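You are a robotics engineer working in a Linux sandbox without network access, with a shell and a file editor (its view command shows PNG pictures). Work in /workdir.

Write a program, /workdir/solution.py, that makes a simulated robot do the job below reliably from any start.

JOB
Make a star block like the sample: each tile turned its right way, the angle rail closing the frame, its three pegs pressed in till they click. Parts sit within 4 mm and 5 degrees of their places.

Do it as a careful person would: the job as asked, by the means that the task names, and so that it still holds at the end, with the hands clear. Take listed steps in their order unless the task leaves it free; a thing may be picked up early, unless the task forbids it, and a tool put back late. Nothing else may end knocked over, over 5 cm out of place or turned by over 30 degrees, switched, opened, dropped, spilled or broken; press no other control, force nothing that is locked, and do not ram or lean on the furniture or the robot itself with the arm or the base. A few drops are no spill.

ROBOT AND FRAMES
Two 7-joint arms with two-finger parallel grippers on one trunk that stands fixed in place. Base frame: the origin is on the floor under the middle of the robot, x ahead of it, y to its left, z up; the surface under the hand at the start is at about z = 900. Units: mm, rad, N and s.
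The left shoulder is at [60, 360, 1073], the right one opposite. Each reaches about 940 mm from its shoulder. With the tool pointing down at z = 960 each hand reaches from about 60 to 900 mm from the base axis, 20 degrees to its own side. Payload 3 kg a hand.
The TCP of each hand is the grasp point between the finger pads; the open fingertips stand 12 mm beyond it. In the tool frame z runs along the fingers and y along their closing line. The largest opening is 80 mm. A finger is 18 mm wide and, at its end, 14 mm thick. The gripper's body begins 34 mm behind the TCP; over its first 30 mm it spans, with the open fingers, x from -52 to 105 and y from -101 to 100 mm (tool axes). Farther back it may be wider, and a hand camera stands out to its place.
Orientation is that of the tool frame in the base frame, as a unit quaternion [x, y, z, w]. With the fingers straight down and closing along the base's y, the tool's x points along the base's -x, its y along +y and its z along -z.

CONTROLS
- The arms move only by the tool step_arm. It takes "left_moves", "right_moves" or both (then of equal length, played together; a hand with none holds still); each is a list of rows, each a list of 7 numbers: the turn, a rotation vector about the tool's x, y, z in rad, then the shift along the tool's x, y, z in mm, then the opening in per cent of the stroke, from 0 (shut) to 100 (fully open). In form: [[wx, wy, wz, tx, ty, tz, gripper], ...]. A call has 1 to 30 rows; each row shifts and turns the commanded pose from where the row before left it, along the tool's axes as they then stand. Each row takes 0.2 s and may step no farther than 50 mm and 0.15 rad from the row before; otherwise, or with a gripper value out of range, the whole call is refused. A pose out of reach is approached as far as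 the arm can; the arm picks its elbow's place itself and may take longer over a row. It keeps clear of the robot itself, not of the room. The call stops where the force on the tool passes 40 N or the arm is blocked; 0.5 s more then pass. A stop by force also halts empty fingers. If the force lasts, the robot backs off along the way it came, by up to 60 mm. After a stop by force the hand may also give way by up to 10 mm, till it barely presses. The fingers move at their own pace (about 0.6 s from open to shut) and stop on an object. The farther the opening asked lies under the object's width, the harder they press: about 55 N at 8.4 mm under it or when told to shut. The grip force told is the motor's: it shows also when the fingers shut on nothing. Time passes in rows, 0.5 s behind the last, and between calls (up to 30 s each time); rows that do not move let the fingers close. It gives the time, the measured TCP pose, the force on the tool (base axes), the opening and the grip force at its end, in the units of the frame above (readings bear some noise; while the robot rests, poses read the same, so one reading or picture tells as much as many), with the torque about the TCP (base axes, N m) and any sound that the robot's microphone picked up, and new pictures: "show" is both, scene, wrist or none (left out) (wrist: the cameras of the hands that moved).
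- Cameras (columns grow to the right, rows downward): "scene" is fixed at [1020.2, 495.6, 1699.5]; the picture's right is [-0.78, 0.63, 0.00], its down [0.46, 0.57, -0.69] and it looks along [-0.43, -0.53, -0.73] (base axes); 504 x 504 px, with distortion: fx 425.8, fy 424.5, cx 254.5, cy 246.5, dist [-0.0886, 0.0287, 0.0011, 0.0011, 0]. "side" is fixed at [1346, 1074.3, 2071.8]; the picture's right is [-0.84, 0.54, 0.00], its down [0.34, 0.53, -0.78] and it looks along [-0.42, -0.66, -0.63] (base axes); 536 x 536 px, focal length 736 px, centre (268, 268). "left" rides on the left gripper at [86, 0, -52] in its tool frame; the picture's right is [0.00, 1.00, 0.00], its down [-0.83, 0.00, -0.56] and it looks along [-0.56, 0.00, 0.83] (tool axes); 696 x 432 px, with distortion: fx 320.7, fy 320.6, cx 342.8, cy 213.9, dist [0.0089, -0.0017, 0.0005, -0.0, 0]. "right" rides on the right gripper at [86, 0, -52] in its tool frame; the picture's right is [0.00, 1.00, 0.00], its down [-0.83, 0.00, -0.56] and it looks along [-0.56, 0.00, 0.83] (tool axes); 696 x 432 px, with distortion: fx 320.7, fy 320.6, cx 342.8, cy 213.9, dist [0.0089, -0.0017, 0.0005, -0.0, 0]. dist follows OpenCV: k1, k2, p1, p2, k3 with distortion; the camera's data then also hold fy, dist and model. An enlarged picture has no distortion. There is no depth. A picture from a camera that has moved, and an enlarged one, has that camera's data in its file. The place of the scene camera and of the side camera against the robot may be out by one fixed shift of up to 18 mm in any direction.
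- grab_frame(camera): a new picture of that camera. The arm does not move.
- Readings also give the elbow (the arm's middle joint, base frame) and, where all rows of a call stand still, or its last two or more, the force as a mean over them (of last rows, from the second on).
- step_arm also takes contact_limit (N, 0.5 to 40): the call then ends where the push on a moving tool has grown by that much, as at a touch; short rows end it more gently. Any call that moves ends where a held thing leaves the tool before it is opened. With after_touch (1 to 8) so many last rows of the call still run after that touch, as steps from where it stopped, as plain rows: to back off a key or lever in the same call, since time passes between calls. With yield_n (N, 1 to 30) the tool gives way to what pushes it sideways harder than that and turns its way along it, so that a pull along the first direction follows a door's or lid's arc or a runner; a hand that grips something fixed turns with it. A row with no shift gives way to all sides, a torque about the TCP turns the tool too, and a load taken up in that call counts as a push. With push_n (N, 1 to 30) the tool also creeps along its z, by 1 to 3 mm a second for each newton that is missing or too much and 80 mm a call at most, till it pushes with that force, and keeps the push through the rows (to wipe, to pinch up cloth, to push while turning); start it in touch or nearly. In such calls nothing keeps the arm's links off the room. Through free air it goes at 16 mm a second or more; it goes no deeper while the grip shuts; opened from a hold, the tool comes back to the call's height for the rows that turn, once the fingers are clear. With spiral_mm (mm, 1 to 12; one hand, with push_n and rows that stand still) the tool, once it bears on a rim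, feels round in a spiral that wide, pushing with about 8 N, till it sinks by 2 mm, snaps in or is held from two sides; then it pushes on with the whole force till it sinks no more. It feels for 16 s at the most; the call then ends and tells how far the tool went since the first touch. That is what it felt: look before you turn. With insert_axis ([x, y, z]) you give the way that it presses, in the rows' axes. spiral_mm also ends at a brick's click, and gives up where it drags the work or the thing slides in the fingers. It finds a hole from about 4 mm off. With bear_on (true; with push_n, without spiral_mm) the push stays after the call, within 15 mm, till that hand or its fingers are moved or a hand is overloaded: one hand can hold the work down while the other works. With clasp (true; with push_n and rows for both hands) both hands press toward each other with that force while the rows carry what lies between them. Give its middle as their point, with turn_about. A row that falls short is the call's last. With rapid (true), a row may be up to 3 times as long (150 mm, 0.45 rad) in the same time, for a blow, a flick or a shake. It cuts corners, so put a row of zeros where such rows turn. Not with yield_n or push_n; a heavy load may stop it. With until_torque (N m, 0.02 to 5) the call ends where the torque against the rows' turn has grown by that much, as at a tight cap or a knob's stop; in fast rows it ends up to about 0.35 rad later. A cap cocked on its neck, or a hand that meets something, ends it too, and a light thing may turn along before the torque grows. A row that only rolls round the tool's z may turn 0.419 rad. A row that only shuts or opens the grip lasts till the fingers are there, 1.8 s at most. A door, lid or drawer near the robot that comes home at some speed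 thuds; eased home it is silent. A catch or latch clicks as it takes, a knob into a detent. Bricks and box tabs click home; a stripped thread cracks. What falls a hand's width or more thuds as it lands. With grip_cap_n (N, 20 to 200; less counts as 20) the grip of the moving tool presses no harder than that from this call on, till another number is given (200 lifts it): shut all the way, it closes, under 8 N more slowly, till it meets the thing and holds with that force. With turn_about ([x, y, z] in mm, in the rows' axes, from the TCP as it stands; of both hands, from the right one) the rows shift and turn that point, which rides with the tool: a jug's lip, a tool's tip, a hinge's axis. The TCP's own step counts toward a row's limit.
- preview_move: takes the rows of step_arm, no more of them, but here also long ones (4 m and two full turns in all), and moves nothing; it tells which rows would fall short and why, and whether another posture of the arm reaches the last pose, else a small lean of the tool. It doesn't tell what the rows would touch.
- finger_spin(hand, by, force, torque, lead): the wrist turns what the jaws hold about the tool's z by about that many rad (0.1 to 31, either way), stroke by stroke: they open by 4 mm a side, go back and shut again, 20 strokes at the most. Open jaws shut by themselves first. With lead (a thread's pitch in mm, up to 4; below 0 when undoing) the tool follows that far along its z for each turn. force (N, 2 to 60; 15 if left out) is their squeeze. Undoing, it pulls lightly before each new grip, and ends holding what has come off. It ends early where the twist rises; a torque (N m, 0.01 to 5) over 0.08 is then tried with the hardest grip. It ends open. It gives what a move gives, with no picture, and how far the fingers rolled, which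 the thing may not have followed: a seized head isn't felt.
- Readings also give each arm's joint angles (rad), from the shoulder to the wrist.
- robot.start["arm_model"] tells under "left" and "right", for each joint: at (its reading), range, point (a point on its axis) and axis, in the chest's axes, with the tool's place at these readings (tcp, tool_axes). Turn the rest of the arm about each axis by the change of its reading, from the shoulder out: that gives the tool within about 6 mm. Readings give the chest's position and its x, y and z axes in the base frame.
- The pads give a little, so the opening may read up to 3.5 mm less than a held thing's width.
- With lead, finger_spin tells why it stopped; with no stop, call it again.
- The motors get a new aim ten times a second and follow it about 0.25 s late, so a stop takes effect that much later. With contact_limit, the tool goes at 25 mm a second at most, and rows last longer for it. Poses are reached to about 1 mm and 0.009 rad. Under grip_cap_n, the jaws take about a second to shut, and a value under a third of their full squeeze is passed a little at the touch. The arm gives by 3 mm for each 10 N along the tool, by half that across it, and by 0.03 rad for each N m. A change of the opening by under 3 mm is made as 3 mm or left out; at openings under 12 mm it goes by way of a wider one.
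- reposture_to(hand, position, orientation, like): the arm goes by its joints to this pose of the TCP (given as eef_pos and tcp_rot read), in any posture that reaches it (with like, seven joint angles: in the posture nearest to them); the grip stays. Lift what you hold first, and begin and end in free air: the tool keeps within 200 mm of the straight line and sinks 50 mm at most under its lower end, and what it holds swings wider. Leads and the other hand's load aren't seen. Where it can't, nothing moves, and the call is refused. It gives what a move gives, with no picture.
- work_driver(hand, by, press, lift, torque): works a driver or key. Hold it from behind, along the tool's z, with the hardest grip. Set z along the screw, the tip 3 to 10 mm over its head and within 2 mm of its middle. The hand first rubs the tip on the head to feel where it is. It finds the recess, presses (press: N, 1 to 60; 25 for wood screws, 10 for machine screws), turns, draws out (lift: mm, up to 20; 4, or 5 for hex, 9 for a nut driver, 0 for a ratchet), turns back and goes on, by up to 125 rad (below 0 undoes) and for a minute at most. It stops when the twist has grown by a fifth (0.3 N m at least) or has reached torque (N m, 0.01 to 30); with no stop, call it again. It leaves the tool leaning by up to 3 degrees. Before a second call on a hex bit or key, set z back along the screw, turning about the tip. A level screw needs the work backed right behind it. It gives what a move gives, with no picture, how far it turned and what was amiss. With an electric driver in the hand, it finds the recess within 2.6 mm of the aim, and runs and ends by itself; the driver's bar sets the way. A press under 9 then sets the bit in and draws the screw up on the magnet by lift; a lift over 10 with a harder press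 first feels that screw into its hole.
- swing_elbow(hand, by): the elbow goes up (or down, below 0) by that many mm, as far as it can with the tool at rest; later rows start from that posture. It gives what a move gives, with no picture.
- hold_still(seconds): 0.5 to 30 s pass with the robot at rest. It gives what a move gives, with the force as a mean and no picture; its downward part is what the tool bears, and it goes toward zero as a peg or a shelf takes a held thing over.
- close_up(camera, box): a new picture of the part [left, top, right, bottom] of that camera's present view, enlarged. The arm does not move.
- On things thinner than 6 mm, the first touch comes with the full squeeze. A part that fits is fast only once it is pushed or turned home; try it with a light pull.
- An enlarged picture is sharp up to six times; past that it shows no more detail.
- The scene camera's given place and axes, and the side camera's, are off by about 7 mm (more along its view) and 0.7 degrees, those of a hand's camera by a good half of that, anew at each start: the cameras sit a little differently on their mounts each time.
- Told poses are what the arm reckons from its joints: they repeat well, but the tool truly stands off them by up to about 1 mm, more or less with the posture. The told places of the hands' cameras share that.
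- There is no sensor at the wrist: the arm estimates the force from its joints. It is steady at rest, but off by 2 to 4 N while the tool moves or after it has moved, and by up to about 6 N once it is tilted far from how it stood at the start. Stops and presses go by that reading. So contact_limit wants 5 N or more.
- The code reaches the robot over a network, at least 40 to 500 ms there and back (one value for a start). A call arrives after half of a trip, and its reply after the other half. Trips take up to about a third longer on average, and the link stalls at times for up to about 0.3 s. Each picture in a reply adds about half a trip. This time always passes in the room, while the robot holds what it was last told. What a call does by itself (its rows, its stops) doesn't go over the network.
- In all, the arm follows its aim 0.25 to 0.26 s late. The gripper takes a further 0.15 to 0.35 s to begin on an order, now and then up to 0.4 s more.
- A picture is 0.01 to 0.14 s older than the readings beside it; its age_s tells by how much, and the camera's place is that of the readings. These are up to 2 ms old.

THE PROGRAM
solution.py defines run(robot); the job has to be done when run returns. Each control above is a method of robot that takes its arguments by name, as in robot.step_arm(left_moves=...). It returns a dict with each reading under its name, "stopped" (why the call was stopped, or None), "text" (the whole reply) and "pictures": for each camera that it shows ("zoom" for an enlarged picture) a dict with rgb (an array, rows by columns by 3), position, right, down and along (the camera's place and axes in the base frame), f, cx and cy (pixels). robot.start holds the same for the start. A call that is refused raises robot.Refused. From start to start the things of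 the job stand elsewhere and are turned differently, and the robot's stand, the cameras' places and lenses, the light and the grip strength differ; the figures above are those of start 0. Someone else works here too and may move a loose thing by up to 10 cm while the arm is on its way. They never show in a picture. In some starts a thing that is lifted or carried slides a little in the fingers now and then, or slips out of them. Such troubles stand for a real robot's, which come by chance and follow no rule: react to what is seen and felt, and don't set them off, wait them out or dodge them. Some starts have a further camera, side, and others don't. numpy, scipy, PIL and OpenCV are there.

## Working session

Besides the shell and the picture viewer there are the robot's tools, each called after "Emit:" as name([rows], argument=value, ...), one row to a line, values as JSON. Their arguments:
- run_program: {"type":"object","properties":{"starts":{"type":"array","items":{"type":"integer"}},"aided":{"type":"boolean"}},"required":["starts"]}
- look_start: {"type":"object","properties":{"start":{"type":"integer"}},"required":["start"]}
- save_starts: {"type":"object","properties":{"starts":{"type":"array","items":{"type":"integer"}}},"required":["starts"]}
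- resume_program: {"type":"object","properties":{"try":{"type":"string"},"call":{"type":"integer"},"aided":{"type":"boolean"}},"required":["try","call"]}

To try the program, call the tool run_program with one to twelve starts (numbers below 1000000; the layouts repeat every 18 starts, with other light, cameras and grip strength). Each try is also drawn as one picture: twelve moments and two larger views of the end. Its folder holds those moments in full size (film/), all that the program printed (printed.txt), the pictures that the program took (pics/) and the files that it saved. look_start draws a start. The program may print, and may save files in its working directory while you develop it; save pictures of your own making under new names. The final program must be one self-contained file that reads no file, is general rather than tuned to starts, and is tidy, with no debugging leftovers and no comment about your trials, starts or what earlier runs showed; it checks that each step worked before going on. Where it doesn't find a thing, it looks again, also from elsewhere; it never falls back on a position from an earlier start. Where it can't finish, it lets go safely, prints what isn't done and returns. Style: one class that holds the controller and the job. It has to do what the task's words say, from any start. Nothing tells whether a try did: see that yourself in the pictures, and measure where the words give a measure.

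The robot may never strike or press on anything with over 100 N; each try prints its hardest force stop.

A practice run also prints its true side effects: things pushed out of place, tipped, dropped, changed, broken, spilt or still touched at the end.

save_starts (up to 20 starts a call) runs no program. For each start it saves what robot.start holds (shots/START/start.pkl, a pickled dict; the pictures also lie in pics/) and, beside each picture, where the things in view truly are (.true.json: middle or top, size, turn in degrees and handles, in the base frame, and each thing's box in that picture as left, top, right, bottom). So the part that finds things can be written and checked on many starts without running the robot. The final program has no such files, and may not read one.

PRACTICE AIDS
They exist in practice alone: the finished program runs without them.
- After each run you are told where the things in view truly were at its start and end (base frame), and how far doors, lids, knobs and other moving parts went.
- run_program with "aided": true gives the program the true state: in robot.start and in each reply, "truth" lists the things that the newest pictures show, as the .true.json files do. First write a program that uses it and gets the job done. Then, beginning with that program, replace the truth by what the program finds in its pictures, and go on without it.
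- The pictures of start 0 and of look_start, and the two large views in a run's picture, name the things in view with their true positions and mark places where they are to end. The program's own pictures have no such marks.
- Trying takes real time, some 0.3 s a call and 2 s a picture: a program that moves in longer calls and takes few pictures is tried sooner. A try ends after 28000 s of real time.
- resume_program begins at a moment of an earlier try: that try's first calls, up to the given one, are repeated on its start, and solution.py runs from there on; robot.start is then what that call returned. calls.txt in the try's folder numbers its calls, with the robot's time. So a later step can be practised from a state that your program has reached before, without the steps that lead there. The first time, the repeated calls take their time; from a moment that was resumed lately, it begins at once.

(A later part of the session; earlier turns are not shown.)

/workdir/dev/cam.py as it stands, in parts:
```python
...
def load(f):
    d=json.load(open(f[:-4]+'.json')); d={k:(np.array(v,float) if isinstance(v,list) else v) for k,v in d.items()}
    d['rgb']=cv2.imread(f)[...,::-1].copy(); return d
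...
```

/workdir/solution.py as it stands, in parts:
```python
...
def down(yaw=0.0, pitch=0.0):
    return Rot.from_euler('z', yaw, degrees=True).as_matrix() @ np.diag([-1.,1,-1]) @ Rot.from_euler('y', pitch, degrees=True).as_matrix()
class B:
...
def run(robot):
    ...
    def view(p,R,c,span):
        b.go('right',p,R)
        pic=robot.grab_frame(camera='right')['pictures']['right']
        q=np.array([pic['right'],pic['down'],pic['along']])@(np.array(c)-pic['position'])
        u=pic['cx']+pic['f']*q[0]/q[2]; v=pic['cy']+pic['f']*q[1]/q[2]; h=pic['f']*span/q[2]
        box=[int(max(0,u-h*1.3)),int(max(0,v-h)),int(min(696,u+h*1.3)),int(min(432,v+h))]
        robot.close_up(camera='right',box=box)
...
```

View /workdir/dev/a.png

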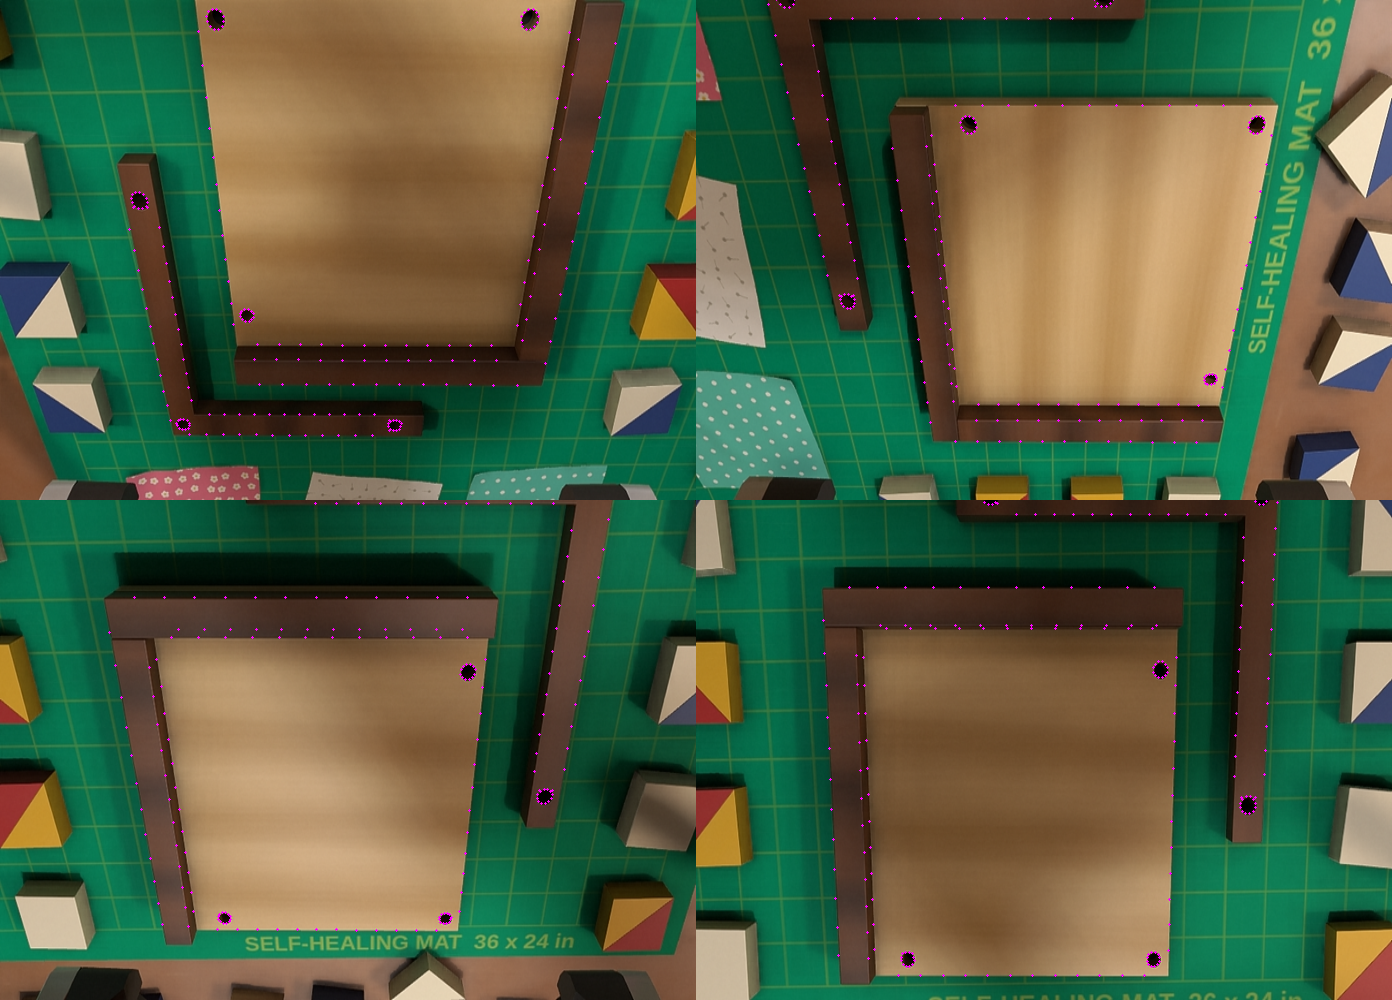

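```bash
cd /workdir
mkdir -p src; cat > src/head.py <<'E'
"""Lay a star block like the sample, close its frame with the angle rail and press in the pegs.

Lengths are in mm, angles in degrees. A pose is a 4 x 4 matrix in the base frame. A stance is a pose
of a hand written as [x, y, z, yaw, pitch, roll], in which all angles are zero with the fingers down.
"""
import itertools
from types import SimpleNamespace

import cv2
import numpy as np
from scipy.ndimage import gaussian_filter1d
from scipy.optimize import least_squares
from scipy.spatial.transform import Rotation

# The parts. Each has its frame on its underside, with z up.
TABLE_Z, MAT_Z = 900.0, 903.0
TILE, TILE_H, TILE_PITCH = 40.0, 16.0, 40.3
BOARD, INNER, FLOOR_H = 99.15, 81.2, 14.0       # half widths; the fixed rails are at +x and +y
RAIL_W, RAIL_H, RAIL_LEG = 18.0, 14.0, 170.5    # from the corner hole, the legs run along +x and +y
RAIL_HOLES = np.array([[0.0, 0.0], [0.0, 151.4], [151.4, 0.0]])
RAIL_SEAT = -90.15                              # x and y of the corner hole on the board
HOLDER, HOLDER_H, PEG_SPACING = (18.0, 70.0), 22.0, 50.0
HEAD_R, HEAD_H, SHAFT_R, SHAFT_H = 7.5, 16.0, 3.7, 22.0

# The hand, in the tool frame.
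TIP, FINGER_W, FINGER_T, STROKE = 12.3, 18.0, 14.0, 80.0
LENS, LENS_TILT = np.array([86.0, 0.0, -52.0]), 34.0
FINGERS_DOWN = np.diag([-1.0, 1.0, -1.0, 1.0])


# ---------------------------------------------------------------- geometry

def frame(x=0.0, y=0.0, z=0.0, yaw=0.0, pitch=0.0, roll=0.0):
    pose = np.eye(4)
    pose[:3, :3] = Rotation.from_euler("ZYX", [yaw, pitch, roll], degrees=True).as_matrix()
    pose[:3, 3] = x, y, z
    return pose


def coords(pose):
    """The six numbers that frame() takes."""
    return np.r_[pose[:3, 3], Rotation.from_matrix(pose[:3, :3]).as_euler("ZYX", degrees=True)]


def inverse(pose):
    return np.linalg.inv(pose)


def place(pose, points):
    return np.asarray(points, float) @ pose[:3, :3].T + pose[:3, 3]


def wrap(angle, period=360.0):
    return (angle + period / 2) % period - period / 2


def tool_pose(stance):
    x, y, z, yaw, pitch, roll = stance
    return frame(x, y, z, yaw, pitch, -roll) @ FINGERS_DOWN


def stance_of(pose, near_yaw):
    x, y, z, yaw, pitch, roll = coords(pose @ FINGERS_DOWN)
    return np.array([x, y, z, near_yaw + wrap(yaw - near_yaw), pitch, -roll])


def raised(stance, by):
    return np.asarray(stance, float) + [0, 0, by, 0, 0, 0]


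def segments(points, piece):
    """Cut a polyline into pieces of about that length, sparing its corners."""
    points, out = np.asarray(points, float), []
    for a, b in zip(points[:-1], points[1:]):
        length = np.linalg.norm(b - a)
        cuts = np.linspace(1.0, length - 1.0, max(1, round(length / piece)) + 1)
        cuts = a + np.outer(cuts, (b - a) / length)
        out.append(np.stack([cuts[:-1], cuts[1:]], 1))
    return np.concatenate(out)


def outline(corners, z, piece):
    return segments([(x, y, z) for x, y in [*corners, corners[0]]], piece)


def circle(x, y, z, radius, sides=10):
    turn = np.linspace(0, 2 * np.pi, sides + 1)
    radius = radius / np.cos(0.8 * np.pi / sides)
    ring = np.c_[x + radius * np.cos(turn), y + radius * np.sin(turn), np.full(sides + 1, z)]
    return np.stack([ring[:-1], ring[1:]], 1)


def prism(corners, height, piece):
    posts = [segments([(x, y, 0), (x, y, height)], piece) for x, y in corners]
    return np.concatenate([outline(corners, height, piece), outline(corners, 0, piece), *posts])


def rectangle(x, y):
    return [(x, y), (-x, y), (-x, -y), (x, -y)]


def shape(edges, boxes, top=None, top_z=0.0):
    """A part's look: its edges in short pieces, its body as boxes, and the outline to search for."""
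    return SimpleNamespace(edges=np.concatenate(edges), boxes=np.array(boxes, float),
                           top=top, top_z=top_z)


def tile_shape(halved):
    half = TILE / 2
    corners = rectangle(half, half)
    edges = [prism(corners, TILE_H, 7.5)]
    if halved:
        edges.append(segments([(-half, half, TILE_H), (half, -half, TILE_H)], 7.5))
    return shape(edges, [[(-half, -half, 0), (half, half, TILE_H)]], corners, TILE_H)


def board_shape():
    b, i, low, high = BOARD, INNER, FLOOR_H, FLOOR_H + RAIL_H
    floor = [(i, i), (-b, i), (-b, -b), (i, -b)]
    rails = [(b, b), (-b, b), (-b, i), (i, i), (i, -b), (b, -b)]
    edges = [outline(floor, low, 12), outline(rails, high, 12), outline(rectangle(b, b), 0, 12)]
    edges += [circle(x, y, low, 4.1, 8) for x, y in RAIL_HOLES + RAIL_SEAT]
    boxes = [[(-b, -b, 0), (b, b, low)], [(i, -b, 0), (b, b, high)], [(-b, i, 0), (b, b, high)]]
    return shape(edges, boxes, floor, low)


def rail_shape():
    w, leg = RAIL_W / 2, RAIL_LEG
    corners = [(-w, -w), (leg, -w), (leg, w), (w, w), (w, leg), (-w, leg)]
    edges = [prism(corners, RAIL_H, 12)] + [circle(x, y, RAIL_H, 4.5, 8) for x, y in RAIL_HOLES]
    boxes = [[(-w, -w, 0), (leg, w, RAIL_H)], [(-w, -w, 0), (w, leg, RAIL_H)]]
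    return shape(edges, boxes, corners, RAIL_H)


def holder_shape():
    x, y = HOLDER
    return shape([prism(rectangle(x, y), HOLDER_H, 9)], [[(-x, -y, 0), (x, y, HOLDER_H)]],
                 rectangle(x, y), HOLDER_H)


PLAIN_TILE, HALVED_TILE = tile_shape(False), tile_shape(True)
BOARD_SHAPE, RAIL_SHAPE, HOLDER_SHAPE = board_shape(), rail_shape(), holder_shape()


def solids(body, pose, margin=0.0):
    """A part's boxes as (base-to-part transform, low corner, high corner)."""
    back = inverse(pose)
    return [(back, low - margin, high + margin) for low, high in body.boxes]


def finger_boxes(width):
    boxes = []
    for side in (1, -1):
        pad = sorted([side * width / 2, side * (width / 2 + FINGER_T)])
        shank = sorted([side * (width / 2 + 5), side * (width / 2 + 29)])
        boxes += [[(-FINGER_W / 2, pad[0], -10), (FINGER_W / 2, pad[1], TIP)],
                  [(-11, shank[0], -36), (11, shank[1], -10)]]
    return SimpleNamespace(boxes=np.array(boxes, float))

E
cat > src/vision.py <<'E'

# ---------------------------------------------------------------- vision

def make_view(picture, tool, mount, width):
    """A hand camera's picture, its told place corrected by the mount's error (tool frame)."""
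    told = np.eye(4)
    told[:3] = np.c_[picture["right"], picture["down"], picture["along"], picture["position"]]
    camera = tool @ mount @ inverse(tool) @ told
    return SimpleNamespace(
        image=np.asarray(picture["rgb"], np.float32), tool=tool, told=told, camera=camera,
        eye=camera[:3, 3], focal=np.array([picture["f"], picture.get("fy", picture["f"])]),
        centre=np.array([picture["cx"], picture["cy"]]), dist=picture.get("dist", np.zeros(5)),
        fingers=solids(finger_boxes(width), tool, 1.5))


def project(view, points, camera=None):
    local = place(inverse(view.camera if camera is None else camera), points)
    x, y = np.moveaxis(local[..., :2] / np.maximum(local[..., 2:], 1.0), -1, 0)
    k1, k2, p1, p2 = view.dist[:4]
    r2 = np.minimum(x * x + y * y, 3.0)
    radial = 1 + k1 * r2 + k2 * r2 * r2
    bent = np.stack([x * radial + 2 * p1 * x * y + p2 * (r2 + 2 * x * x),
                     y * radial + 2 * p2 * x * y + p1 * (r2 + 2 * y * y)], -1)
    return bent * view.focal + view.centre


def sample(image, pixels):
    grid = pixels.reshape(-1, pixels.shape[-2], 2).astype(np.float32)
    values = cv2.remap(image, grid, None, cv2.INTER_LINEAR, borderMode=cv2.BORDER_REPLICATE)
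    return values.reshape(*pixels.shape[:-1], -1)


def in_sight(view, points, blinds=(), border=3):
    """Which points lie in the picture with no finger or other solid before them."""
    pixels = project(view, points)
    size = np.array(view.image.shape[1::-1])
    seen = np.all((pixels > border) & (pixels < size - 1 - border), -1)
    for back, low, high in [*view.fingers, *blinds]:
        start, end = place(back, view.eye), place(back, points)
        step = np.where(np.abs(end - start) < 1e-6, 1e-6, end - start)
        near, far = (low - start) / step, (high - start) / step
        enter, leave = np.minimum(near, far).max(-1), np.maximum(near, far).min(-1)
        seen &= ~((enter < leave) & (enter < 1) & (leave > 0))
    return seen


def contrast(change):
    """The size of a relative change of colour; hue counts more than shade, which shadows alter."""
    shade = change.mean(-1, keepdims=True)
    return np.sqrt(shade[..., 0] ** 2 + 2.5 * ((change - shade) ** 2).sum(-1))


def edge_profiles(view, ends, span):
    """For each projected piece of edge, the edge strength at offsets up to span pixels across it."""
    along = ends[:, 1] - ends[:, 0]
    normal = along[:, ::-1] * [-1, 1] / (np.linalg.norm(along, axis=1, keepdims=True) + 1e-9)
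    count = int(2 * (span + 6))
    offsets = np.arange(-count, count + 1) / 2
    spots = ends[:, None, 0] + np.linspace(0.1, 0.9, 7)[:, None] * along[:, None]
    colours = sample(view.image, spots[:, :, None] + offsets[:, None] * normal[:, None, None]).mean(1)
    slope = 2 * gaussian_filter1d(colours, 1.8, axis=1, order=1)
    strength = contrast(slope / (gaussian_filter1d(colours, 8.0, axis=1) + 15))
    return normal, offsets[10:-10], strength[:, 10:-10]


def sensitivity(view, pose, points, normal):
    """Pixels that the points move along their normals for each of the six coordinates."""
    base = project(view, place(pose, points))
    moved = [project(view, place(pose @ frame(*step), points)) for step in 0.05 * np.eye(6)]
    return np.stack([((each - base) * normal).sum(1) / 0.05 for each in moved], 1)


def fit(view, body, pose, reach, blinds=()):
    """Snap a part's edges onto the picture.

    reach gives, for each coordinate in the part's frame, how far it may be off. The result holds the
    pose, the share of visible edges that were found there, and those edge points.
    """
    reach = np.array(reach, float)
    free = np.flatnonzero(reach)
    result = SimpleNamespace(pose=pose, quality=0.0, count=0)
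    drift = np.zeros(len(free))
    for scale, window in ((1.0, None), (0.3, None), (0, 2.5), (0, 1.5), (0, 1.5)):
        ends = project(view, place(pose, body.edges))
        middles = body.edges.mean(1)
        usable = in_sight(view, place(pose, middles), [*blinds, *solids(body, pose, -0.4)], 6)
        usable &= np.linalg.norm(ends[:, 1] - ends[:, 0], axis=1) > 1.5
        if usable.sum() < 8:
            return result
        ends, middles = ends[usable], middles[usable]
        normal = edge_profiles(view, ends, 0)[0]
        gain = sensitivity(view, pose, middles, normal)[:, free]
        if window is None:
            step = best_shift(view, ends, gain, scale * reach[free])
        else:
            _, offsets, strength = edge_profiles(view, ends, window)
            offset, weight = nearest_edges(offsets, strength)
            step = np.zeros(len(free))
            stiffness = 0.5 / reach[free] ** 2
            for _ in range(4):
                trust = weight / (1 + ((offset - gain @ step) / 0.6) ** 2)
                step = np.linalg.solve(gain.T @ (trust[:, None] * gain) + np.diag(stiffness),
                                       gain.T @ (trust * offset) - stiffness * drift)
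        drift += step
        pose = pose @ frame(*np.bincount(free, step, 6))
    found = (weight > 0.3) & (np.abs(offset - gain @ step) < 1.1)
    return SimpleNamespace(pose=pose, quality=found.mean(), count=int(found.sum()),
                           points=middles[found], normal=normal[found],
                           pixels=(ends.mean(1) + offset[:, None] * normal)[found])


def best_shift(view, ends, gain, reach):
    """Search a grid of pose changes for the one that puts the most pieces on edges."""
    spans = np.percentile(np.abs(gain), 85, axis=0) * reach
    cell = 1.0
    while np.prod(2 * np.round(spans / cell) + 1) > 9000:
        cell *= 1.15
    axes = [np.linspace(-r, r, 2 * n + 1) if n else [0.0]
            for r, n in zip(reach, np.round(spans / cell).astype(int))]
    steps = np.stack(np.meshgrid(*axes, indexing="ij"), -1).reshape(-1, len(reach))
    moves = steps @ gain.T
    _, offsets, strength = edge_profiles(view, ends, min(np.abs(moves).max() + 1, 120))
    merit = gaussian_filter1d(strength / (strength + 0.05), 0.9 * cell, axis=1)
    index = np.clip(np.round(2 * (moves - offsets[0])).astype(int), 0, len(offsets) - 1)
    score = merit[np.arange(len(ends)), index].mean(1)
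    return steps[np.argmax(score - 0.01 * ((steps / reach) ** 2).sum(1))]


def nearest_edges(offsets, strength):
    """Each profile's best peak, with a weight that is zero where it has none."""
    inner = strength[:, 1:-1]
    peaks = np.where((inner >= strength[:, :-2]) & (inner > strength[:, 2:]), inner, 0)
    best = np.argmax(np.sqrt(peaks) / (1 + (offsets[1:-1] / 2.5) ** 2), 1)
    rows = np.arange(len(best))
    before, at, after = (strength[rows, best + k] for k in range(3))
    shift = np.clip(0.25 * (before - after) / np.minimum(before - 2 * at + after, -1e-9), -0.3, 0.3)
    height = peaks[rows, best]
    return offsets[best + 1] + shift, height ** 2 / (height ** 2 + 0.025 ** 2)


def plan_view(view, z, centre, radius, scale=1.5):
    """Edge strength in 24 directions over a level plane, as if seen from straight above."""
    steps = np.arange(-radius, radius, scale)
    grid = np.stack(np.meshgrid(centre[0] + steps, centre[1] + steps, [z], indexing="ij"), -1)[:, :, 0]
    coarse = in_sight(view, grid[::3, ::3])
    seen = np.kron(coarse, np.ones((3, 3), bool))[:len(steps), :len(steps)]
    rows, columns = np.flatnonzero(seen.any(1)), np.flatnonzero(seen.any(0))
    if len(rows) < 30 or len(columns) < 30:
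        return None
    window = np.s_[rows[0]:rows[-1] + 1, columns[0]:columns[-1] + 1]
    grid, seen = grid[window], seen[window]
    zoom = view.focal[0] * scale / np.linalg.norm(view.eye - grid[seen].mean(0))
    image = cv2.GaussianBlur(view.image, (0, 0), max(0.4 * zoom, 0.3))
    logs = cv2.GaussianBlur(np.log(sample(image, project(view, grid)) + 15), (0, 0), 0.8)
    shade = logs.mean(-1, keepdims=True)
    logs = shade / np.sqrt(3) + (logs - shade) * np.sqrt(2.5)
    dx, dy = np.gradient(logs.astype(np.float32), axis=(0, 1))
    maps = []
    for angle in np.radians(np.arange(24) * 7.5):
        cos, sin = np.float32(np.cos(angle)), np.float32(np.sin(angle))
        u, v = np.mgrid[-4:5, -4:5]
        line = np.exp(-((u * cos + v * sin) / 3.5) ** 2 - ((v * cos - u * sin) / 0.7) ** 2)
        across, along = (np.linalg.norm(cv2.filter2D(part, -1, (line / line.sum()).astype(np.float32)),
                                        axis=-1) for part in (dy * cos - dx * sin, dx * cos + dy * sin))
        clean = np.maximum(across - along, 0)
        maps.append(np.where(seen, np.log(0.12 + clean / (clean + 0.06)), np.log(0.3)).astype(np.float32))
    return SimpleNamespace(maps=maps, origin=grid[0, 0], scale=scale)


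def search(plan, body, symmetry, limit):
    """The likeliest level poses of a part whose top outline lies in the plan view's plane."""
    if plan is None:
        return []
    size = np.abs(np.array(body.top) - np.mean(body.top, 0)).max()
    pieces = outline(body.top, 0, max(9, size / 4))[..., :2]
    middles, runs = pieces.mean(1), pieces[:, 1] - pieces[:, 0]
    hub = middles.mean(0)
    angles = np.degrees(np.arctan2(runs[:, 1], runs[:, 0]))
    pad = int(np.linalg.norm(middles - hub, axis=1).max() / plan.scale) + 2
    slack = np.ones((3, 3) if size > 30 else (1, 1), np.uint8)
    maps = [np.pad(cv2.dilate(m, slack), pad, constant_values=np.log(0.25)) for m in plan.maps]
    rows, columns = plan.maps[0].shape
    best, best_yaw = np.full((rows, columns), -np.inf, np.float32), np.zeros((rows, columns))
    for yaw in np.arange(0, symmetry, 7.5 if size < 30 else 2.5):
        shifts = np.round((middles - hub) @ frame(yaw=yaw)[:2, :2].T / plan.scale).astype(int) + pad
        score = np.zeros((rows, columns), np.float32)
        for (i, j), angle in zip(shifts, angles):
            score += maps[round((angle + yaw) / 7.5) % 24][i:i + rows, j:j + columns]
        best_yaw[score > best] = yaw
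        best = np.maximum(best, score)
    best = np.exp(best / len(middles))
    peaks = np.argwhere((best >= cv2.dilate(best, np.ones((9, 9), np.uint8))) & (best > 0.33))
    peaks = sorted(peaks, key=lambda p: -best[tuple(p)])[:limit]
    return [frame(*(plan.origin + [i * plan.scale, j * plan.scale, -body.top_z]), best_yaw[i, j])
            @ frame(*-hub) for i, j in peaks]


def colours_at(view, points):
    return sample(view.image, project(view, np.atleast_2d(points))[None])[0]


def chroma(colours):
    """Log ratios red to green and green to blue."""
    logs = np.log(np.asarray(colours) + 8.0)
    return np.stack([logs[..., 0] - logs[..., 1], logs[..., 1] - logs[..., 2]], -1)

E
cat > dev/lib.py <<'E'
import sys, json, glob, pickle, time, os
import numpy as np, cv2
np.set_printoptions(precision=2,suppress=True,linewidth=160)
exec(open('/workdir/src/head.py').read()+open('/workdir/src/vision.py').read())
def start_view(s,hand='right'):
    d=pickle.load(open(f'/workdir/shots/{s}/start.pkl','rb'))
    T=np.eye(4); T[:3,:3]=Rotation.from_quat(d[hand+'_tcp_rot']).as_matrix(); T[:3,3]=d[hand+'_eef_pos']
    th={}
    for f in glob.glob(f'/workdir/shots/{s}/pics/*.true.json'):
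        for t in json.load(open(f))['things']: th[tuple(t['centre'])]=t
    return make_view(d['pictures'][hand],T,np.eye(4),80),list(th.values())
def draw(im,view,body,pose,col=(255,0,255),k=1):
    ok=in_sight(view,place(pose,body.edges.mean(1)),solids(body,pose,-0.4))
    for a,b in project(view,place(pose,body.edges[ok])):
        cv2.line(im,tuple(int(x) for x in ((a+.5)*k-.5)*16),tuple(int(x) for x in ((b+.5)*k-.5)*16),col,1,cv2.LINE_AA,4)
def show(ims,cols=2,out='/workdir/dev/a.png',w=696,h=432):
    ims=[cv2.resize(np.clip(i,0,255).astype(np.uint8),(w,h),interpolation=cv2.INTER_AREA) for i in ims]
    while len(ims)%cols: ims.append(ims[0]*0)
    cv2.imwrite(out,np.vstack([np.hstack(ims[i:i+cols]) for i in range(0,len(ims),cols)])[...,::-1])
E
cat > dev/t1.py <<'E'
exec(open('/workdir/dev/lib.py').read())
ims=[]
for s in range(18):
    v,th=start_view(s); t=time.time()
    plan=plan_view(v,917,(700,-150),450); t1=time.time()-t
    bs=[fit(v,BOARD_SHAPE,p,[6,6,14,2,0,0]) for p in search(plan,BOARD_SHAPE,360,3)]
    t2=time.time()-t
    rs=[fit(v,RAIL_SHAPE,p,[6,6,14,2,0,0]) for p in search(plan,RAIL_SHAPE,360,6)]
    ts=[fit(v,PLAIN_TILE,p,[3,3,0,6,0,0]) for p in search(plan,PLAIN_TILE,90,40)]
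    b=[x for x in th if 'board' in x['name']][0]['centre']
    print(s,'%.1f %.1f %.1f'%(t1,t2,time.time()-t),[(round(f.quality,2),(coords(f.pose)[:4]-[b[0],b[1],903,0]).round(0).tolist()) for f in bs[:2]],[(round(f.quality,2),(coords(f.pose)[:4]-[b[0],b[1],903,0]).round(0).tolist()) for f in sorted(rs,key=lambda f:-f.count)[:2]])
    im=v.image.astype(np.uint8).copy()
    draw(im,v,BOARD_SHAPE,bs[0].pose); draw(im,v,RAIL_SHAPE,max(rs,key=lambda f:f.count).pose,(0,255,255))
    for f in ts:
        if f.quality>.5:
            draw(im,v,PLAIN_TILE,f.pose,(255,255,255)); cv2.putText(im,'%d'%(f.quality*100),tuple(project(v,f.pose[:3,3]).astype(int)),0,.4,(255,0,255))
    ims.append(im)
show([ims[i] for i in (5,13,14,17)])
E
python3 dev/t1.py 2>&1 | sed 's/np.float64//g'
```

```text
0 0.5 0.9 1.5 [((0.94), [-5.0, -6.0, 4.0, 0.0]), ((0.94), [-5.0, -6.0, 4.0, 0.0])] [((0.83), [141.0, -151.0, 2.0, 90.0]), ((0.8), [146.0, -152.0, -1.0, 90.0])]
1 0.4 0.7 1.3 [((0.71), [-21.0, -21.0, 6.0, 180.0]), ((0.57), [195.0, 137.0, 0.0, -179.0])] [((0.88), [143.0, -147.0, 2.0, 90.0]), ((0.76), [147.0, -148.0, -4.0, 90.0])]
2 0.4 0.7 1.4 [((0.66), [-16.0, 0.0, -5.0, 90.0]), ((0.62), [-34.0, 0.0, -6.0, 90.0])] [((0.96), [147.0, -144.0, -6.0, 90.0]), ((0.7), [-121.0, -170.0, -1.0, 1.0])]
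3 0.4 0.7 1.4 [((0.77), [-3.0, -3.0, 3.0, -0.0]), ((0.62), [-37.0, -14.0, 3.0, -180.0])] [((0.89), [142.0, -146.0, -1.0, 89.0]), ((0.65), [-128.0, -123.0, 5.0, 1.0])]
4 0.4 0.7 1.4 [((0.75), [-20.0, 2.0, 5.0, 90.0]), ((0.52), [199.0, -36.0, -3.0, 85.0])] [((0.97), [139.0, -144.0, 3.0, 89.0]), ((0.76), [157.0, -151.0, -15.0, 89.0])]
5 0.4 0.7 1.4 [((0.71), [-20.0, -19.0, 1.0, -180.0]), ((0.64), [231.0, -61.0, 3.0, 177.0])] [((0.93), [145.0, -143.0, -1.0, 90.0]), ((0.93), [146.0, -144.0, -2.0, 90.0])]
6 0.3 0.7 1.3 [((0.65), [1.0, -19.0, -0.0, -90.0]), ((0.75), [-12.0, -8.0, 15.0, 1.0])] [((0.84), [146.0, -146.0, -2.0, 90.0]), ((0.61), [-127.0, 217.0, 2.0, -90.0])]
7 0.4 0.8 1.5 [((0.93), [2.0, -1.0, -3.0, 0.0]), ((0.62), [257.0, 22.0, 7.0, 1.0])] [((0.9), [147.0, -144.0, -4.0, 90.0]), ((0.75), [-105.0, 97.0, -4.0, -90.0])]
8 0.4 0.7 1.4 [((0.75), [-17.0, 3.0, 5.0, 91.0]), ((0.48), [205.0, -36.0, -6.0, 86.0])] [((0.92), [144.0, -139.0, 2.0, 90.0]), ((0.68), [-106.0, 137.0, -7.0, -89.0])]
9 0.4 0.7 1.4 [((0.89), [5.0, 2.0, 1.0, -0.0]), ((0.88), [5.0, 2.0, 1.0, -0.0])] [((0.88), [148.0, -143.0, 0.0, 90.0]), ((0.86), [149.0, -143.0, -0.0, 90.0])]
10 0.4 0.8 1.4 [((0.99), [-6.0, 1.0, 1.0, 0.0]), ((0.49), [197.0, -37.0, -7.0, 88.0])] [((0.96), [138.0, -143.0, 0.0, 90.0]), ((0.83), [126.0, -140.0, 11.0, 90.0])]
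11 0.4 0.7 1.4 [((0.64), [-18.0, -18.0, -1.0, -180.0]), ((0.64), [-31.0, -18.0, 10.0, 180.0])] [((0.91), [144.0, -144.0, -2.0, 90.0]), ((0.68), [-108.0, 96.0, -1.0, -90.0])]
12 0.4 0.8 1.5 [((0.86), [-4.0, 0.0, -1.0, -0.0]), ((0.68), [-14.0, -0.0, 1.0, 90.0])] [((0.98), [141.0, -144.0, -3.0, 90.0]), ((0.97), [141.0, -144.0, -2.0, 90.0])]
13 0.5 0.9 1.6 [((0.94), [-2.0, 6.0, 7.0, -0.0]), ((0.81), [-3.0, -12.0, 9.0, -90.0])] [((0.96), [141.0, -137.0, 8.0, 90.0]), ((0.95), [143.0, -137.0, 6.0, 90.0])]
14 0.4 0.8 1.5 [((0.93), [2.0, -6.0, -5.0, -1.0]), ((0.47), [247.0, 22.0, 15.0, 0.0])] [((0.89), [143.0, -151.0, -5.0, 89.0]), ((0.88), [144.0, -151.0, -6.0, 89.0])]
15 0.4 0.8 1.4 [((0.71), [5.0, -20.0, -4.0, -90.0]), ((0.59), [-6.0, -24.0, 7.0, -90.0])] [((0.9), [148.0, -147.0, -4.0, 90.0]), ((0.63), [-124.0, -162.0, 18.0, 1.0])]
16 0.4 0.8 1.5 [((0.74), [-3.0, -5.0, -9.0, -0.0]), ((0.68), [231.0, -2.0, -7.0, -1.0])] [((0.76), [-125.0, -125.0, -3.0, 0.0]), ((0.75), [-129.0, -170.0, 7.0, 1.0])]
17 0.4 0.7 1.3 [((0.61), [-16.0, -2.0, 3.0, 90.0]), ((0.48), [226.0, -61.0, -3.0, -95.0])] [((0.83), [-128.0, -165.0, 14.0, 0.0]), ((0.72), [142.0, -146.0, 5.0, 89.0])]
```

View /workdir/dev/a.png

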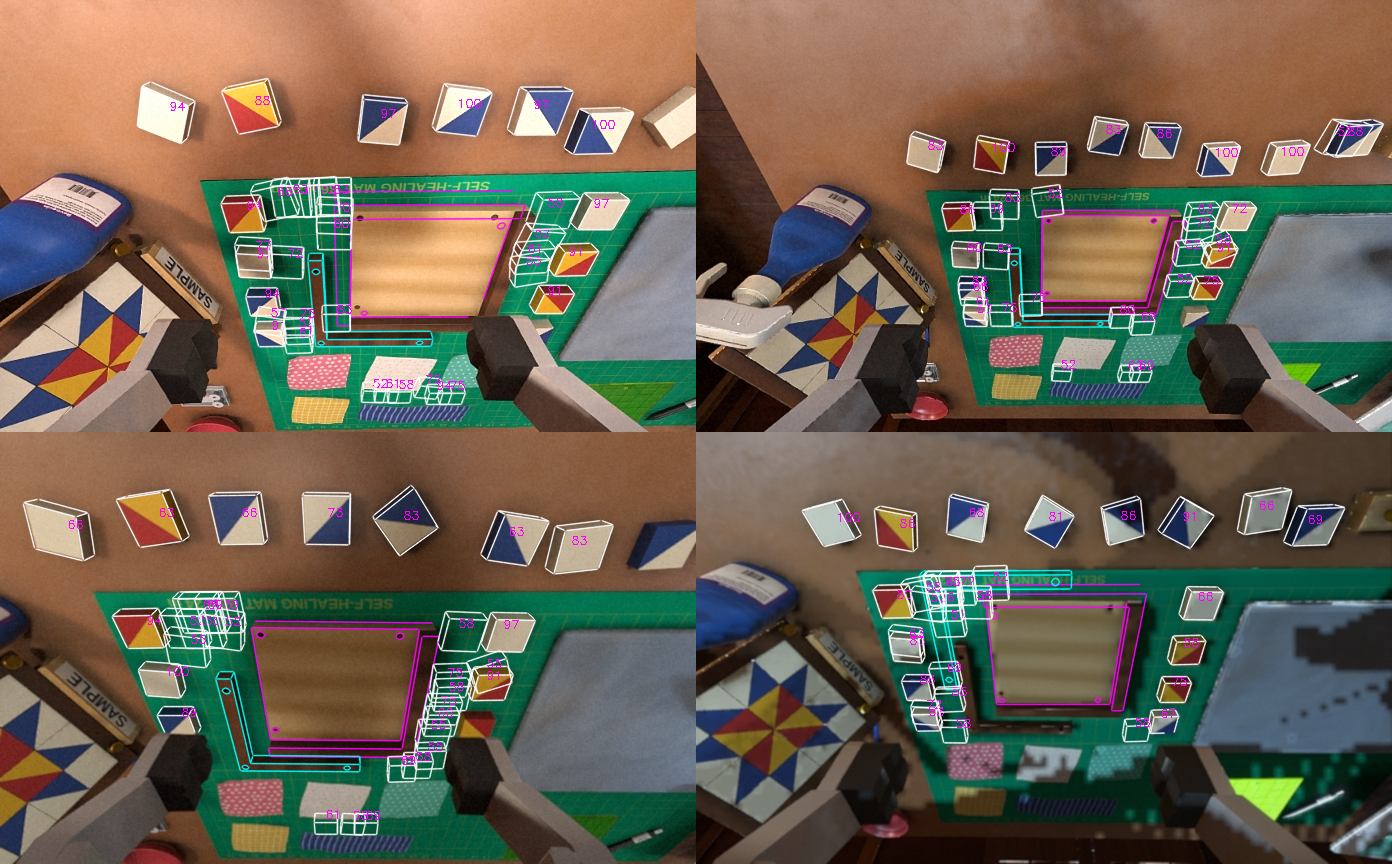

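```bash
cd /workdir; cat > src/motion.py <<'E'

# ---------------------------------------------------------------- controller and job

class StarBlock:
    def __init__(self, robot):
        self.robot, self.reading = robot, robot.start
        self.arms = {hand: self.describe_arm(hand) for hand in ("left", "right")}

    # ------------------------------------------------------------ arms

    def describe_arm(self, hand):
        model = self.reading["arm_model"][hand]
        point, axis = np.array(model["point"]), np.array(model["axis"])
        flange = np.array(model["tcp"]) - point[5]
        back = abs(flange @ axis[6])
        twist = np.degrees(model["range"][6]) * (1 if hand == "left" else -1)
        return SimpleNamespace(
            shoulder=point[0] + self.reading["chest position"], back=back,
            aside=np.sqrt(flange @ flange - back ** 2), twist=(twist.min() + 14, twist.max() - 14),
            span=np.linalg.norm(point[3] - point[0]) + np.linalg.norm(point[5] - point[3]) - 7,
            aim=stance_of(self.tool(hand), 0.0), opening=STROKE, mount=np.eye(4))

    def tool(self, hand):
        pose = np.eye(4)
        pose[:3, :3] = Rotation.from_quat(self.reading[hand + "_tcp_rot"]).as_matrix()
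        pose[:3, 3] = self.reading[hand + "_eef_pos"]
        return pose

    def overreach(self, hand, stance):
        """By how much the wrist would be too far from the shoulder."""
        arm, pose = self.arms[hand], tool_pose(stance)
        line = pose[:3, 3] - arm.back * pose[:3, 2] - arm.shoulder
        along = line @ pose[:3, 2]
        return np.hypot(along, np.sqrt(line @ line - along ** 2) - arm.aside) - arm.span

    def reachable(self, hand, stance):
        arm, pose = self.arms[hand], tool_pose(stance)
        line = pose[:2, 3] - arm.back * pose[:2, 2] - arm.shoulder[:2]
        twist = stance[3] - np.degrees(np.arctan2(line[1], line[0]))
        return (arm.twist[0] < twist < arm.twist[1] and np.linalg.norm(line) > 280
                and self.overreach(hand, stance) < 0)

    def within_reach(self, hand, stance):
        """The stance, drawn toward the shoulder as far as the arm needs."""
        stance = np.array(stance, float)
        inward = self.arms[hand].shoulder[:2] - stance[:2]
        while self.overreach(hand, stance) > 3:
            stance[:2] += 2 * inward / np.linalg.norm(inward)
        return stance

    def send(self, hand, stances, **options):
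        """Play one row for each stance. Returns why the arm stopped, or None."""
        arm = self.arms[hand]
        for first in range(0, len(stances), 30):
            rows, pose = [], tool_pose(arm.aim)
            for stance in stances[first:first + 30]:
                step, pose = inverse(pose) @ tool_pose(stance), tool_pose(stance)
                turn = Rotation.from_matrix(step[:3, :3]).as_rotvec()
                rows.append(np.r_[turn, step[:3, 3], arm.opening / STROKE * 100].tolist())
            self.reading = self.robot.step_arm(**{hand + "_moves": rows}, **options)
            actual = stance_of(self.tool(hand), stance[3])
            miss = actual - stance
            if self.reading["stopped"] or np.abs(miss).max() > 3:
                arm.aim = actual
                return self.reading["stopped"] or "the hand fell short"
            arm.aim = stance + 0.2 * miss
        return None

    def move(self, hand, *waypoints, pace=45.0, opening=None, **options):
        """Go through the waypoints in straight lines, by at most pace mm a row."""
        arm = self.arms[hand]
        if opening is not None:
            arm.opening = float(np.clip(opening, 0, STROKE))
        stances, start = [], arm.aim
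        for goal in waypoints:
            change = np.asarray(goal, float) - start
            turn = np.hypot(abs(change[3]) + 0.5 * abs(change[4]), np.hypot(*change[4:]))
            count = max(1, int(np.ceil(max(np.linalg.norm(change[:3]) / pace, turn / 8.0))))
            stances += [self.within_reach(hand, start + change * k / count) for k in range(1, count)]
            start = start + change
            stances += [start, start]
        return self.send(hand, stances, **options)

    def grip(self, hand, opening):
        self.arms[hand].opening = float(np.clip(opening, 0, STROKE))
        self.send(hand, [self.arms[hand].aim])
        return self.reading[hand + "_width"]

    # ------------------------------------------------------------ looking

    def look(self, hand, points=None):
        """A picture from the hand's camera; with points, enlarged to the part that holds them."""
        arm, tool, width = self.arms[hand], self.tool(hand), self.reading[hand + "_width"]
        if points is None:
            picture = self.robot.grab_frame(camera=hand)["pictures"][hand]
        else:
            lens = self.robot.start["pictures"][hand]
            size = np.array(lens["rgb"].shape[1::-1])
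            local = place(inverse(tool @ arm.mount @ CAMERA), points)
            pixels = local[:, :2] / local[:, 2:] * lens["f"] + [lens["cx"], lens["cy"]]
            half = size / 2 * np.clip((np.ptp(pixels, axis=0) / size).max(), 1 / 6, 0.99)
            middle = np.clip((pixels.min(0) + pixels.max(0)) / 2, half, size - half)
            box = np.r_[middle - half, middle + half].round().astype(int).tolist()
            picture = self.robot.close_up(camera=hand, box=box)["pictures"]["zoom"]
        return make_view(picture, tool, arm.mount, width)

    def viewpoint(self, hand, point, distance, yaw=None, pitch=0.0):
        """The stance nearest to that yaw and pitch from which the camera faces the point."""
        yaw = self.arms[hand].aim[3] if yaw is None else yaw
        target = place(CAMERA, [0, -0.06 * distance, distance])
        options = itertools.product(np.arange(-300, 301, 10), np.arange(-30, 36, 5))
        for turn, lean in sorted(options, key=lambda o: abs(o[0]) / 4 + abs(o[1] - pitch)):
            stance = np.array([0, 0, 0, yaw + turn, lean, 0], float)
            stance[:3] = point - place(tool_pose(stance), target)
            if self.reachable(hand, stance):
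                return stance
        return None
E
python3 - <<'E'
s=open('/workdir/src/head.py').read()
s=s.replace('''LENS, LENS_TILT = np.array([86.0, 0.0, -52.0]), 34.0
''','''CAMERA = np.array([[0, -0.829, -0.559, 86], [1, 0, 0, 0], [0, -0.559, 0.829, -52], [0, 0, 0, 1]])
''')
open('/workdir/src/head.py','w').write(s)
E
cat src/head.py src/vision.py src/motion.py > solution.py; cat >> solution.py <<'E'

def run(robot):
    import pickle, time
    t0=time.time()
    j=StarBlock(robot); out={}
    truth={tuple(t['centre']):t for t in robot.start['truth']}
    b=np.array([t for t in truth.values() if 'board' in t['name']][0]['centre'])
    def shot(name,hand,stance,pts=None):
        if stance is None: print('no stance',name); return
        s=j.move(hand,stance)
        v=j.look(hand,pts); v.image=v.image.astype(np.uint8); out[name]=v
        print(name,np.round(stance),s)
    def box(c,r): return np.array(c)+[[x,y,0] for x,y in rectangle(r,r)]
    j.move('left',[420,430,1200,0,0,0])
    shot('over','right',[540,-175,1260,0,15,0])
    for yaw,pitch in ((0,5),(90,10),(180,20)):
        shot('cal%d'%yaw,'right',j.viewpoint('right',b,300,yaw,pitch),box(b,115))
    shot('sample','right',j.viewpoint('right',b+[125,-395,90],330,-60,-15))
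    shot('sample2','right',j.viewpoint('right',b+[60,-360,90],380,-20,-15))
    shot('surveyR','right',j.viewpoint('right',b+[-50,-150,0],380,0,15))
    shot('surveyL','right',j.viewpoint('right',b+[-50,150,0],380,20,15))
    tiles=sorted([t for t in truth.values() if 'board' not in t['name'] and t['centre'][0]<b[0]-140],key=lambda t:-t['centre'][1])
    for k in (1,4,7):
        c=np.array(tiles[k]['centre'])+[0,0,8]
        shot('tile%d'%k,'right',j.viewpoint('right',c,160,0 if k!=4 else 90,0))
    j.move('right',[420,-350,1200,0,0,0])
    for yaw,pitch in ((-10,0),(-80,0)):
        shot('lcal%d'%yaw,'left',j.viewpoint('left',b,330,yaw,pitch),box(b,115))
    shot('holder','left',j.viewpoint('left',b+[-190,440,10],260,0,15))
    shot('holder2','left',j.viewpoint('left',b+[-190,440,10],170,-20,0))
    pickle.dump(dict(views=out,truth=list(truth.values())),open('views.pkl','wb'))
    print(time.time()-t0)
E
```

```text
(no output)
```

Emit:
run_program(starts=[0,3,5], aided=true)

```text
start 0: the program ran to its end; ended at 49 s after 33 calls; force stops 0; side effects: none; picture: runs/006_start0/film.png
truly, at the start (base frame, mm): tile board middle [765.0, -175.0, 917.0], turned -90.0 degrees; plain tile middle [557.0, -441.0, 908.0], turned -61.0 degrees; triangle tile middle [562.0, -108.0, 908.0], turned 87.0 degrees; triangle tile middle [894.0, 5.0, 911.0], turned 4.0 degrees; plain tile middle [574.0, 38.0, 908.0], turned 177.0 degrees; triangle tile middle [894.0, -396.0, 911.0], turned -90.0 degrees; triangle tile middle [746.0, 5.0, 911.0], turned 2.0 degrees; triangle tile middle [820.0, 5.0, 911.0], turned 91.0 degrees; triangle tile middle [581.0, -25.0, 908.0], turned -71.0 degrees; triangle tile middle [564.0, -174.0, 908.0], turned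 15.0 degrees; triangle tile middle [672.0, -396.0, 911.0], turned -178.0 degrees; triangle tile middle [569.0, -341.0, 908.0], turned -99.0 degrees; triangle tile middle [580.0, 107.0, 908.0], turned -174.0 degrees; plain tile middle [746.0, -396.0, 911.0], turned 175.0 degrees; triangle tile middle [584.0, -240.0, 908.0], turned -167.0 degrees; triangle tile middle [820.0, -396.0, 911.0], turned -180.0 degrees
truly, at the end (base frame, mm): tile board middle [765.0, -175.0, 917.0], turned -90.0 degrees; plain tile middle [557.0, -441.0, 908.0], turned -61.0 degrees; triangle tile middle [562.0, -108.0, 908.0], turned 87.0 degrees; triangle tile middle [894.0, 5.0, 911.0], turned 4.0 degrees; plain tile middle [574.0, 38.0, 908.0], turned 177.0 degrees; triangle tile middle [894.0, -396.0, 911.0], turned -90.0 degrees; triangle tile middle [746.0, 5.0, 911.0], turned 2.0 degrees; triangle tile middle [820.0, 5.0, 911.0], turned 91.0 degrees; triangle tile middle [581.0, -25.0, 908.0], turned -71.0 degrees; triangle tile middle [564.0, -174.0, 908.0], turned 15.0 degrees; triangle tile middle [672.0, -396.0, 911.0], turned -178.0 degrees; triangle tile middle [569.0, -341.0, 908.0], turned -99.0 degrees; triangle tile middle [580.0, 107.0, 908.0], turned -174.0 degrees; plain tile middle [746.0, -396.0, 911.0], turned 175.0 degrees; triangle tile middle [584.0, -240.0, 908.0], turned -167.0 degrees; triangle tile middle [820.0, -396.0, 911.0], turned -180.0 degrees
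over [ 540 -175 1260    0   15    0] None
cal0 [ 716. -175. 1129.    0.    5.    0.] None
cal90 [ 765. -205. 1132.   90.   10.    0.] None
cal180 [ 757. -175. 1134.  180.   20.    0.] None
sample [ 800. -463. 1210.  -50.  -15.    0.] None
sample2 [ 660. -475. 1246.  -20.  -15.    0.] None
surveyR [ 683. -325. 1211.    0.   15.    0.] None
surveyL [ 637.  -53. 1201.   20.    5.    0.] None
tile1 [ 579.   38. 1002.    0.    0.    0.] None
tile4 [ 564. -169. 1002.   90.    0.    0.] None
tile7 [ 562. -441. 1002.    0.    0.    0.] None
lcal-10 [ 646. -154. 1132.  -10.  -10.    0.] None
lcal-80 [ 741.  -38. 1120.  -80.  -15.    0.] None
holder [ 575.  265. 1105.    0.   15.    0.] None
holder2 [ 574.  265. 1022.  -20.    0.    0.] None
34.491082429885864

start 3: the program ran to its end; ended at 51 s after 33 calls; force stops 0; side effects: none; picture: runs/006_start3/film.png
truly, at the start (base frame, mm): tile board middle [665.0, -225.0, 917.0], turned -90.0 degrees; plain tile middle [473.0, -460.0, 908.0], turned -98.0 degrees; triangle tile middle [455.0, -170.0, 908.0], turned 65.0 degrees; triangle tile middle [794.0, -45.0, 911.0], turned 4.0 degrees; plain tile middle [476.0, -19.0, 908.0], turned -172.0 degrees; triangle tile middle [794.0, -446.0, 911.0], turned -90.0 degrees; triangle tile middle [646.0, -45.0, 911.0], turned 2.0 degrees; triangle tile middle [720.0, -45.0, 911.0], turned 91.0 degrees; triangle tile middle [460.0, -93.0, 908.0], turned -103.0 degrees; triangle tile middle [471.0, -239.0, 908.0], turned -11.0 degrees; triangle tile middle [572.0, -446.0, 911.0], turned -178.0 degrees; triangle tile middle [461.0, -401.0, 908.0], turned -84.0 degrees; triangle tile middle [450.0, 57.0, 908.0], turned -146.0 degrees; plain tile middle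 [646.0, -446.0, 911.0], turned 175.0 degrees; triangle tile middle [474.0, -333.0, 908.0], turned -170.0 degrees; triangle tile middle [720.0, -446.0, 911.0], turned -180.0 degrees
truly, at the end (base frame, mm): tile board middle [665.0, -225.0, 917.0], turned -90.0 degrees; plain tile middle [473.0, -460.0, 908.0], turned -98.0 degrees; triangle tile middle [455.0, -170.0, 908.0], turned 65.0 degrees; triangle tile middle [794.0, -45.0, 911.0], turned 4.0 degrees; plain tile middle [476.0, -19.0, 908.0], turned -172.0 degrees; triangle tile middle [794.0, -446.0, 911.0], turned -90.0 degrees; triangle tile middle [646.0, -45.0, 911.0], turned 2.0 degrees; triangle tile middle [720.0, -45.0, 911.0], turned 91.0 degrees; triangle tile middle [460.0, -93.0, 908.0], turned -103.0 degrees; triangle tile middle [471.0, -239.0, 908.0], turned -11.0 degrees; triangle tile middle [572.0, -446.0, 911.0], turned -178.0 degrees; triangle tile middle [461.0, -401.0, 908.0], turned -84.0 degrees; triangle tile middle [450.0, 57.0, 908.0], turned -146.0 degrees; plain tile middle [646.0, -446.0, 911.0], turned 175.0 degrees; triangle tile middle [474.0, -333.0, 908.0], turned -170.0 degrees; triangle tile middle [720.0, -446.0, 911.0], turned -180.0 degrees
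over [ 540 -175 1260    0   15    0] None
cal0 [ 616. -225. 1129.    0.    5.    0.] None
cal90 [ 665. -255. 1132.   90.   10.    0.] None
cal180 [ 657. -225. 1134.  180.   20.    0.] None
sample [ 720. -499. 1210.  -60.  -15.    0.] None
sample2 [ 560. -525. 1246.  -20.  -15.    0.] None
surveyR [ 583. -375. 1211.    0.   15.    0.] None
surveyL [ 584.  -86. 1211.   20.   15.    0.] None
tile1 [ 481.  -19. 1002.    0.    0.    0.] None
tile4 [ 471. -234. 1002.   90.    0.    0.] None
tile7 [ 478. -460. 1002.    0.    0.    0.] None
lcal-10 [ 565. -207. 1142.  -10.   -5.    0.] None
lcal-80 [ 630. -129. 1142.  -70.   -5.    0.] None
holder [ 475.  215. 1105.    0.   15.    0.] None
holder2 [ 474.  215. 1022.  -20.    0.    0.] None
35.57896089553833

start 5: the program ran to its end; ended at 49 s after 33 calls; force stops 0; side effects: none; picture: runs/006_start5/film.png
truly, at the start (base frame, mm): tile board middle [765.0, -75.0, 917.0], turned -90.0 degrees; plain tile middle [559.0, -350.0, 908.0], turned -116.0 degrees; triangle tile middle [559.0, 0.0, 908.0], turned 90.0 degrees; triangle tile middle [894.0, 105.0, 911.0], turned 4.0 degrees; plain tile middle [567.0, 136.0, 908.0], turned -39.0 degrees; triangle tile middle [894.0, -296.0, 911.0], turned -90.0 degrees; triangle tile middle [746.0, 105.0, 911.0], turned 2.0 degrees; triangle tile middle [820.0, 105.0, 911.0], turned 91.0 degrees; triangle tile middle [579.0, 64.0, 908.0], turned -89.0 degrees; triangle tile middle [558.0, -73.0, 908.0], turned -7.0 degrees; triangle tile middle [672.0, -296.0, 911.0], turned -178.0 degrees; triangle tile middle [553.0, -268.0, 908.0], turned -79.0 degrees; triangle tile middle [567.0, 203.0, 908.0], turned 180.0 degrees; plain tile middle [746.0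, -296.0, 911.0], turned 175.0 degrees; triangle tile middle [566.0, -147.0, 908.0], turned 174.0 degrees; triangle tile middle [820.0, -296.0, 911.0], turned -180.0 degrees
truly, at the end (base frame, mm): tile board middle [765.0, -75.0, 917.0], turned -90.0 degrees; plain tile middle [559.0, -350.0, 908.0], turned -116.0 degrees; triangle tile middle [559.0, 0.0, 908.0], turned 90.0 degrees; triangle tile middle [894.0, 105.0, 911.0], turned 4.0 degrees; plain tile middle [567.0, 136.0, 908.0], turned -39.0 degrees; triangle tile middle [894.0, -296.0, 911.0], turned -90.0 degrees; triangle tile middle [746.0, 105.0, 911.0], turned 2.0 degrees; triangle tile middle [820.0, 105.0, 911.0], turned 91.0 degrees; triangle tile middle [579.0, 64.0, 908.0], turned -89.0 degrees; triangle tile middle [558.0, -73.0, 908.0], turned -7.0 degrees; triangle tile middle [672.0, -296.0, 911.0], turned -178.0 degrees; triangle tile middle [553.0, -268.0, 908.0], turned -79.0 degrees; triangle tile middle [567.0, 203.0, 908.0], turned 180.0 degrees; plain tile middle [746.0, -296.0, 911.0], turned 175.0 degrees; triangle tile middle [566.0, -147.0, 908.0], turned 174.0 degrees; triangle tile middle [820.0, -296.0, 911.0], turned -180.0 degrees
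over [ 540 -175 1260    0   15    0] None
cal0 [ 716.  -75. 1129.    0.    5.    0.] None
cal90 [ 757. -123. 1129.   80.    5.    0.] None
cal180 [ 757.  -75. 1134.  180.   20.    0.] None
sample [ 800. -363. 1210.  -50.  -15.    0.] None
sample2 [ 660. -375. 1246.  -20.  -15.    0.] None
surveyR [ 683. -225. 1211.    0.   15.    0.] None
surveyL [ 614.   38. 1193.   20.    0.    0.] None
tile1 [ 572.  136. 1002.    0.    0.    0.] None
tile4 [ 558.  -68. 1002.   90.    0.    0.] None
tile7 [ 564. -350. 1002.    0.    0.    0.] None
lcal-10 [ 665.  -57. 1142.  -10.   -5.    0.] None
lcal-80 [ 730.   21. 1142.  -70.   -5.    0.] None
holder [ 575.  365. 1105.    0.   15.    0.] None
holder2 [ 574.  365. 1022.  -20.    0.    0.] None
34.65055465698242
```

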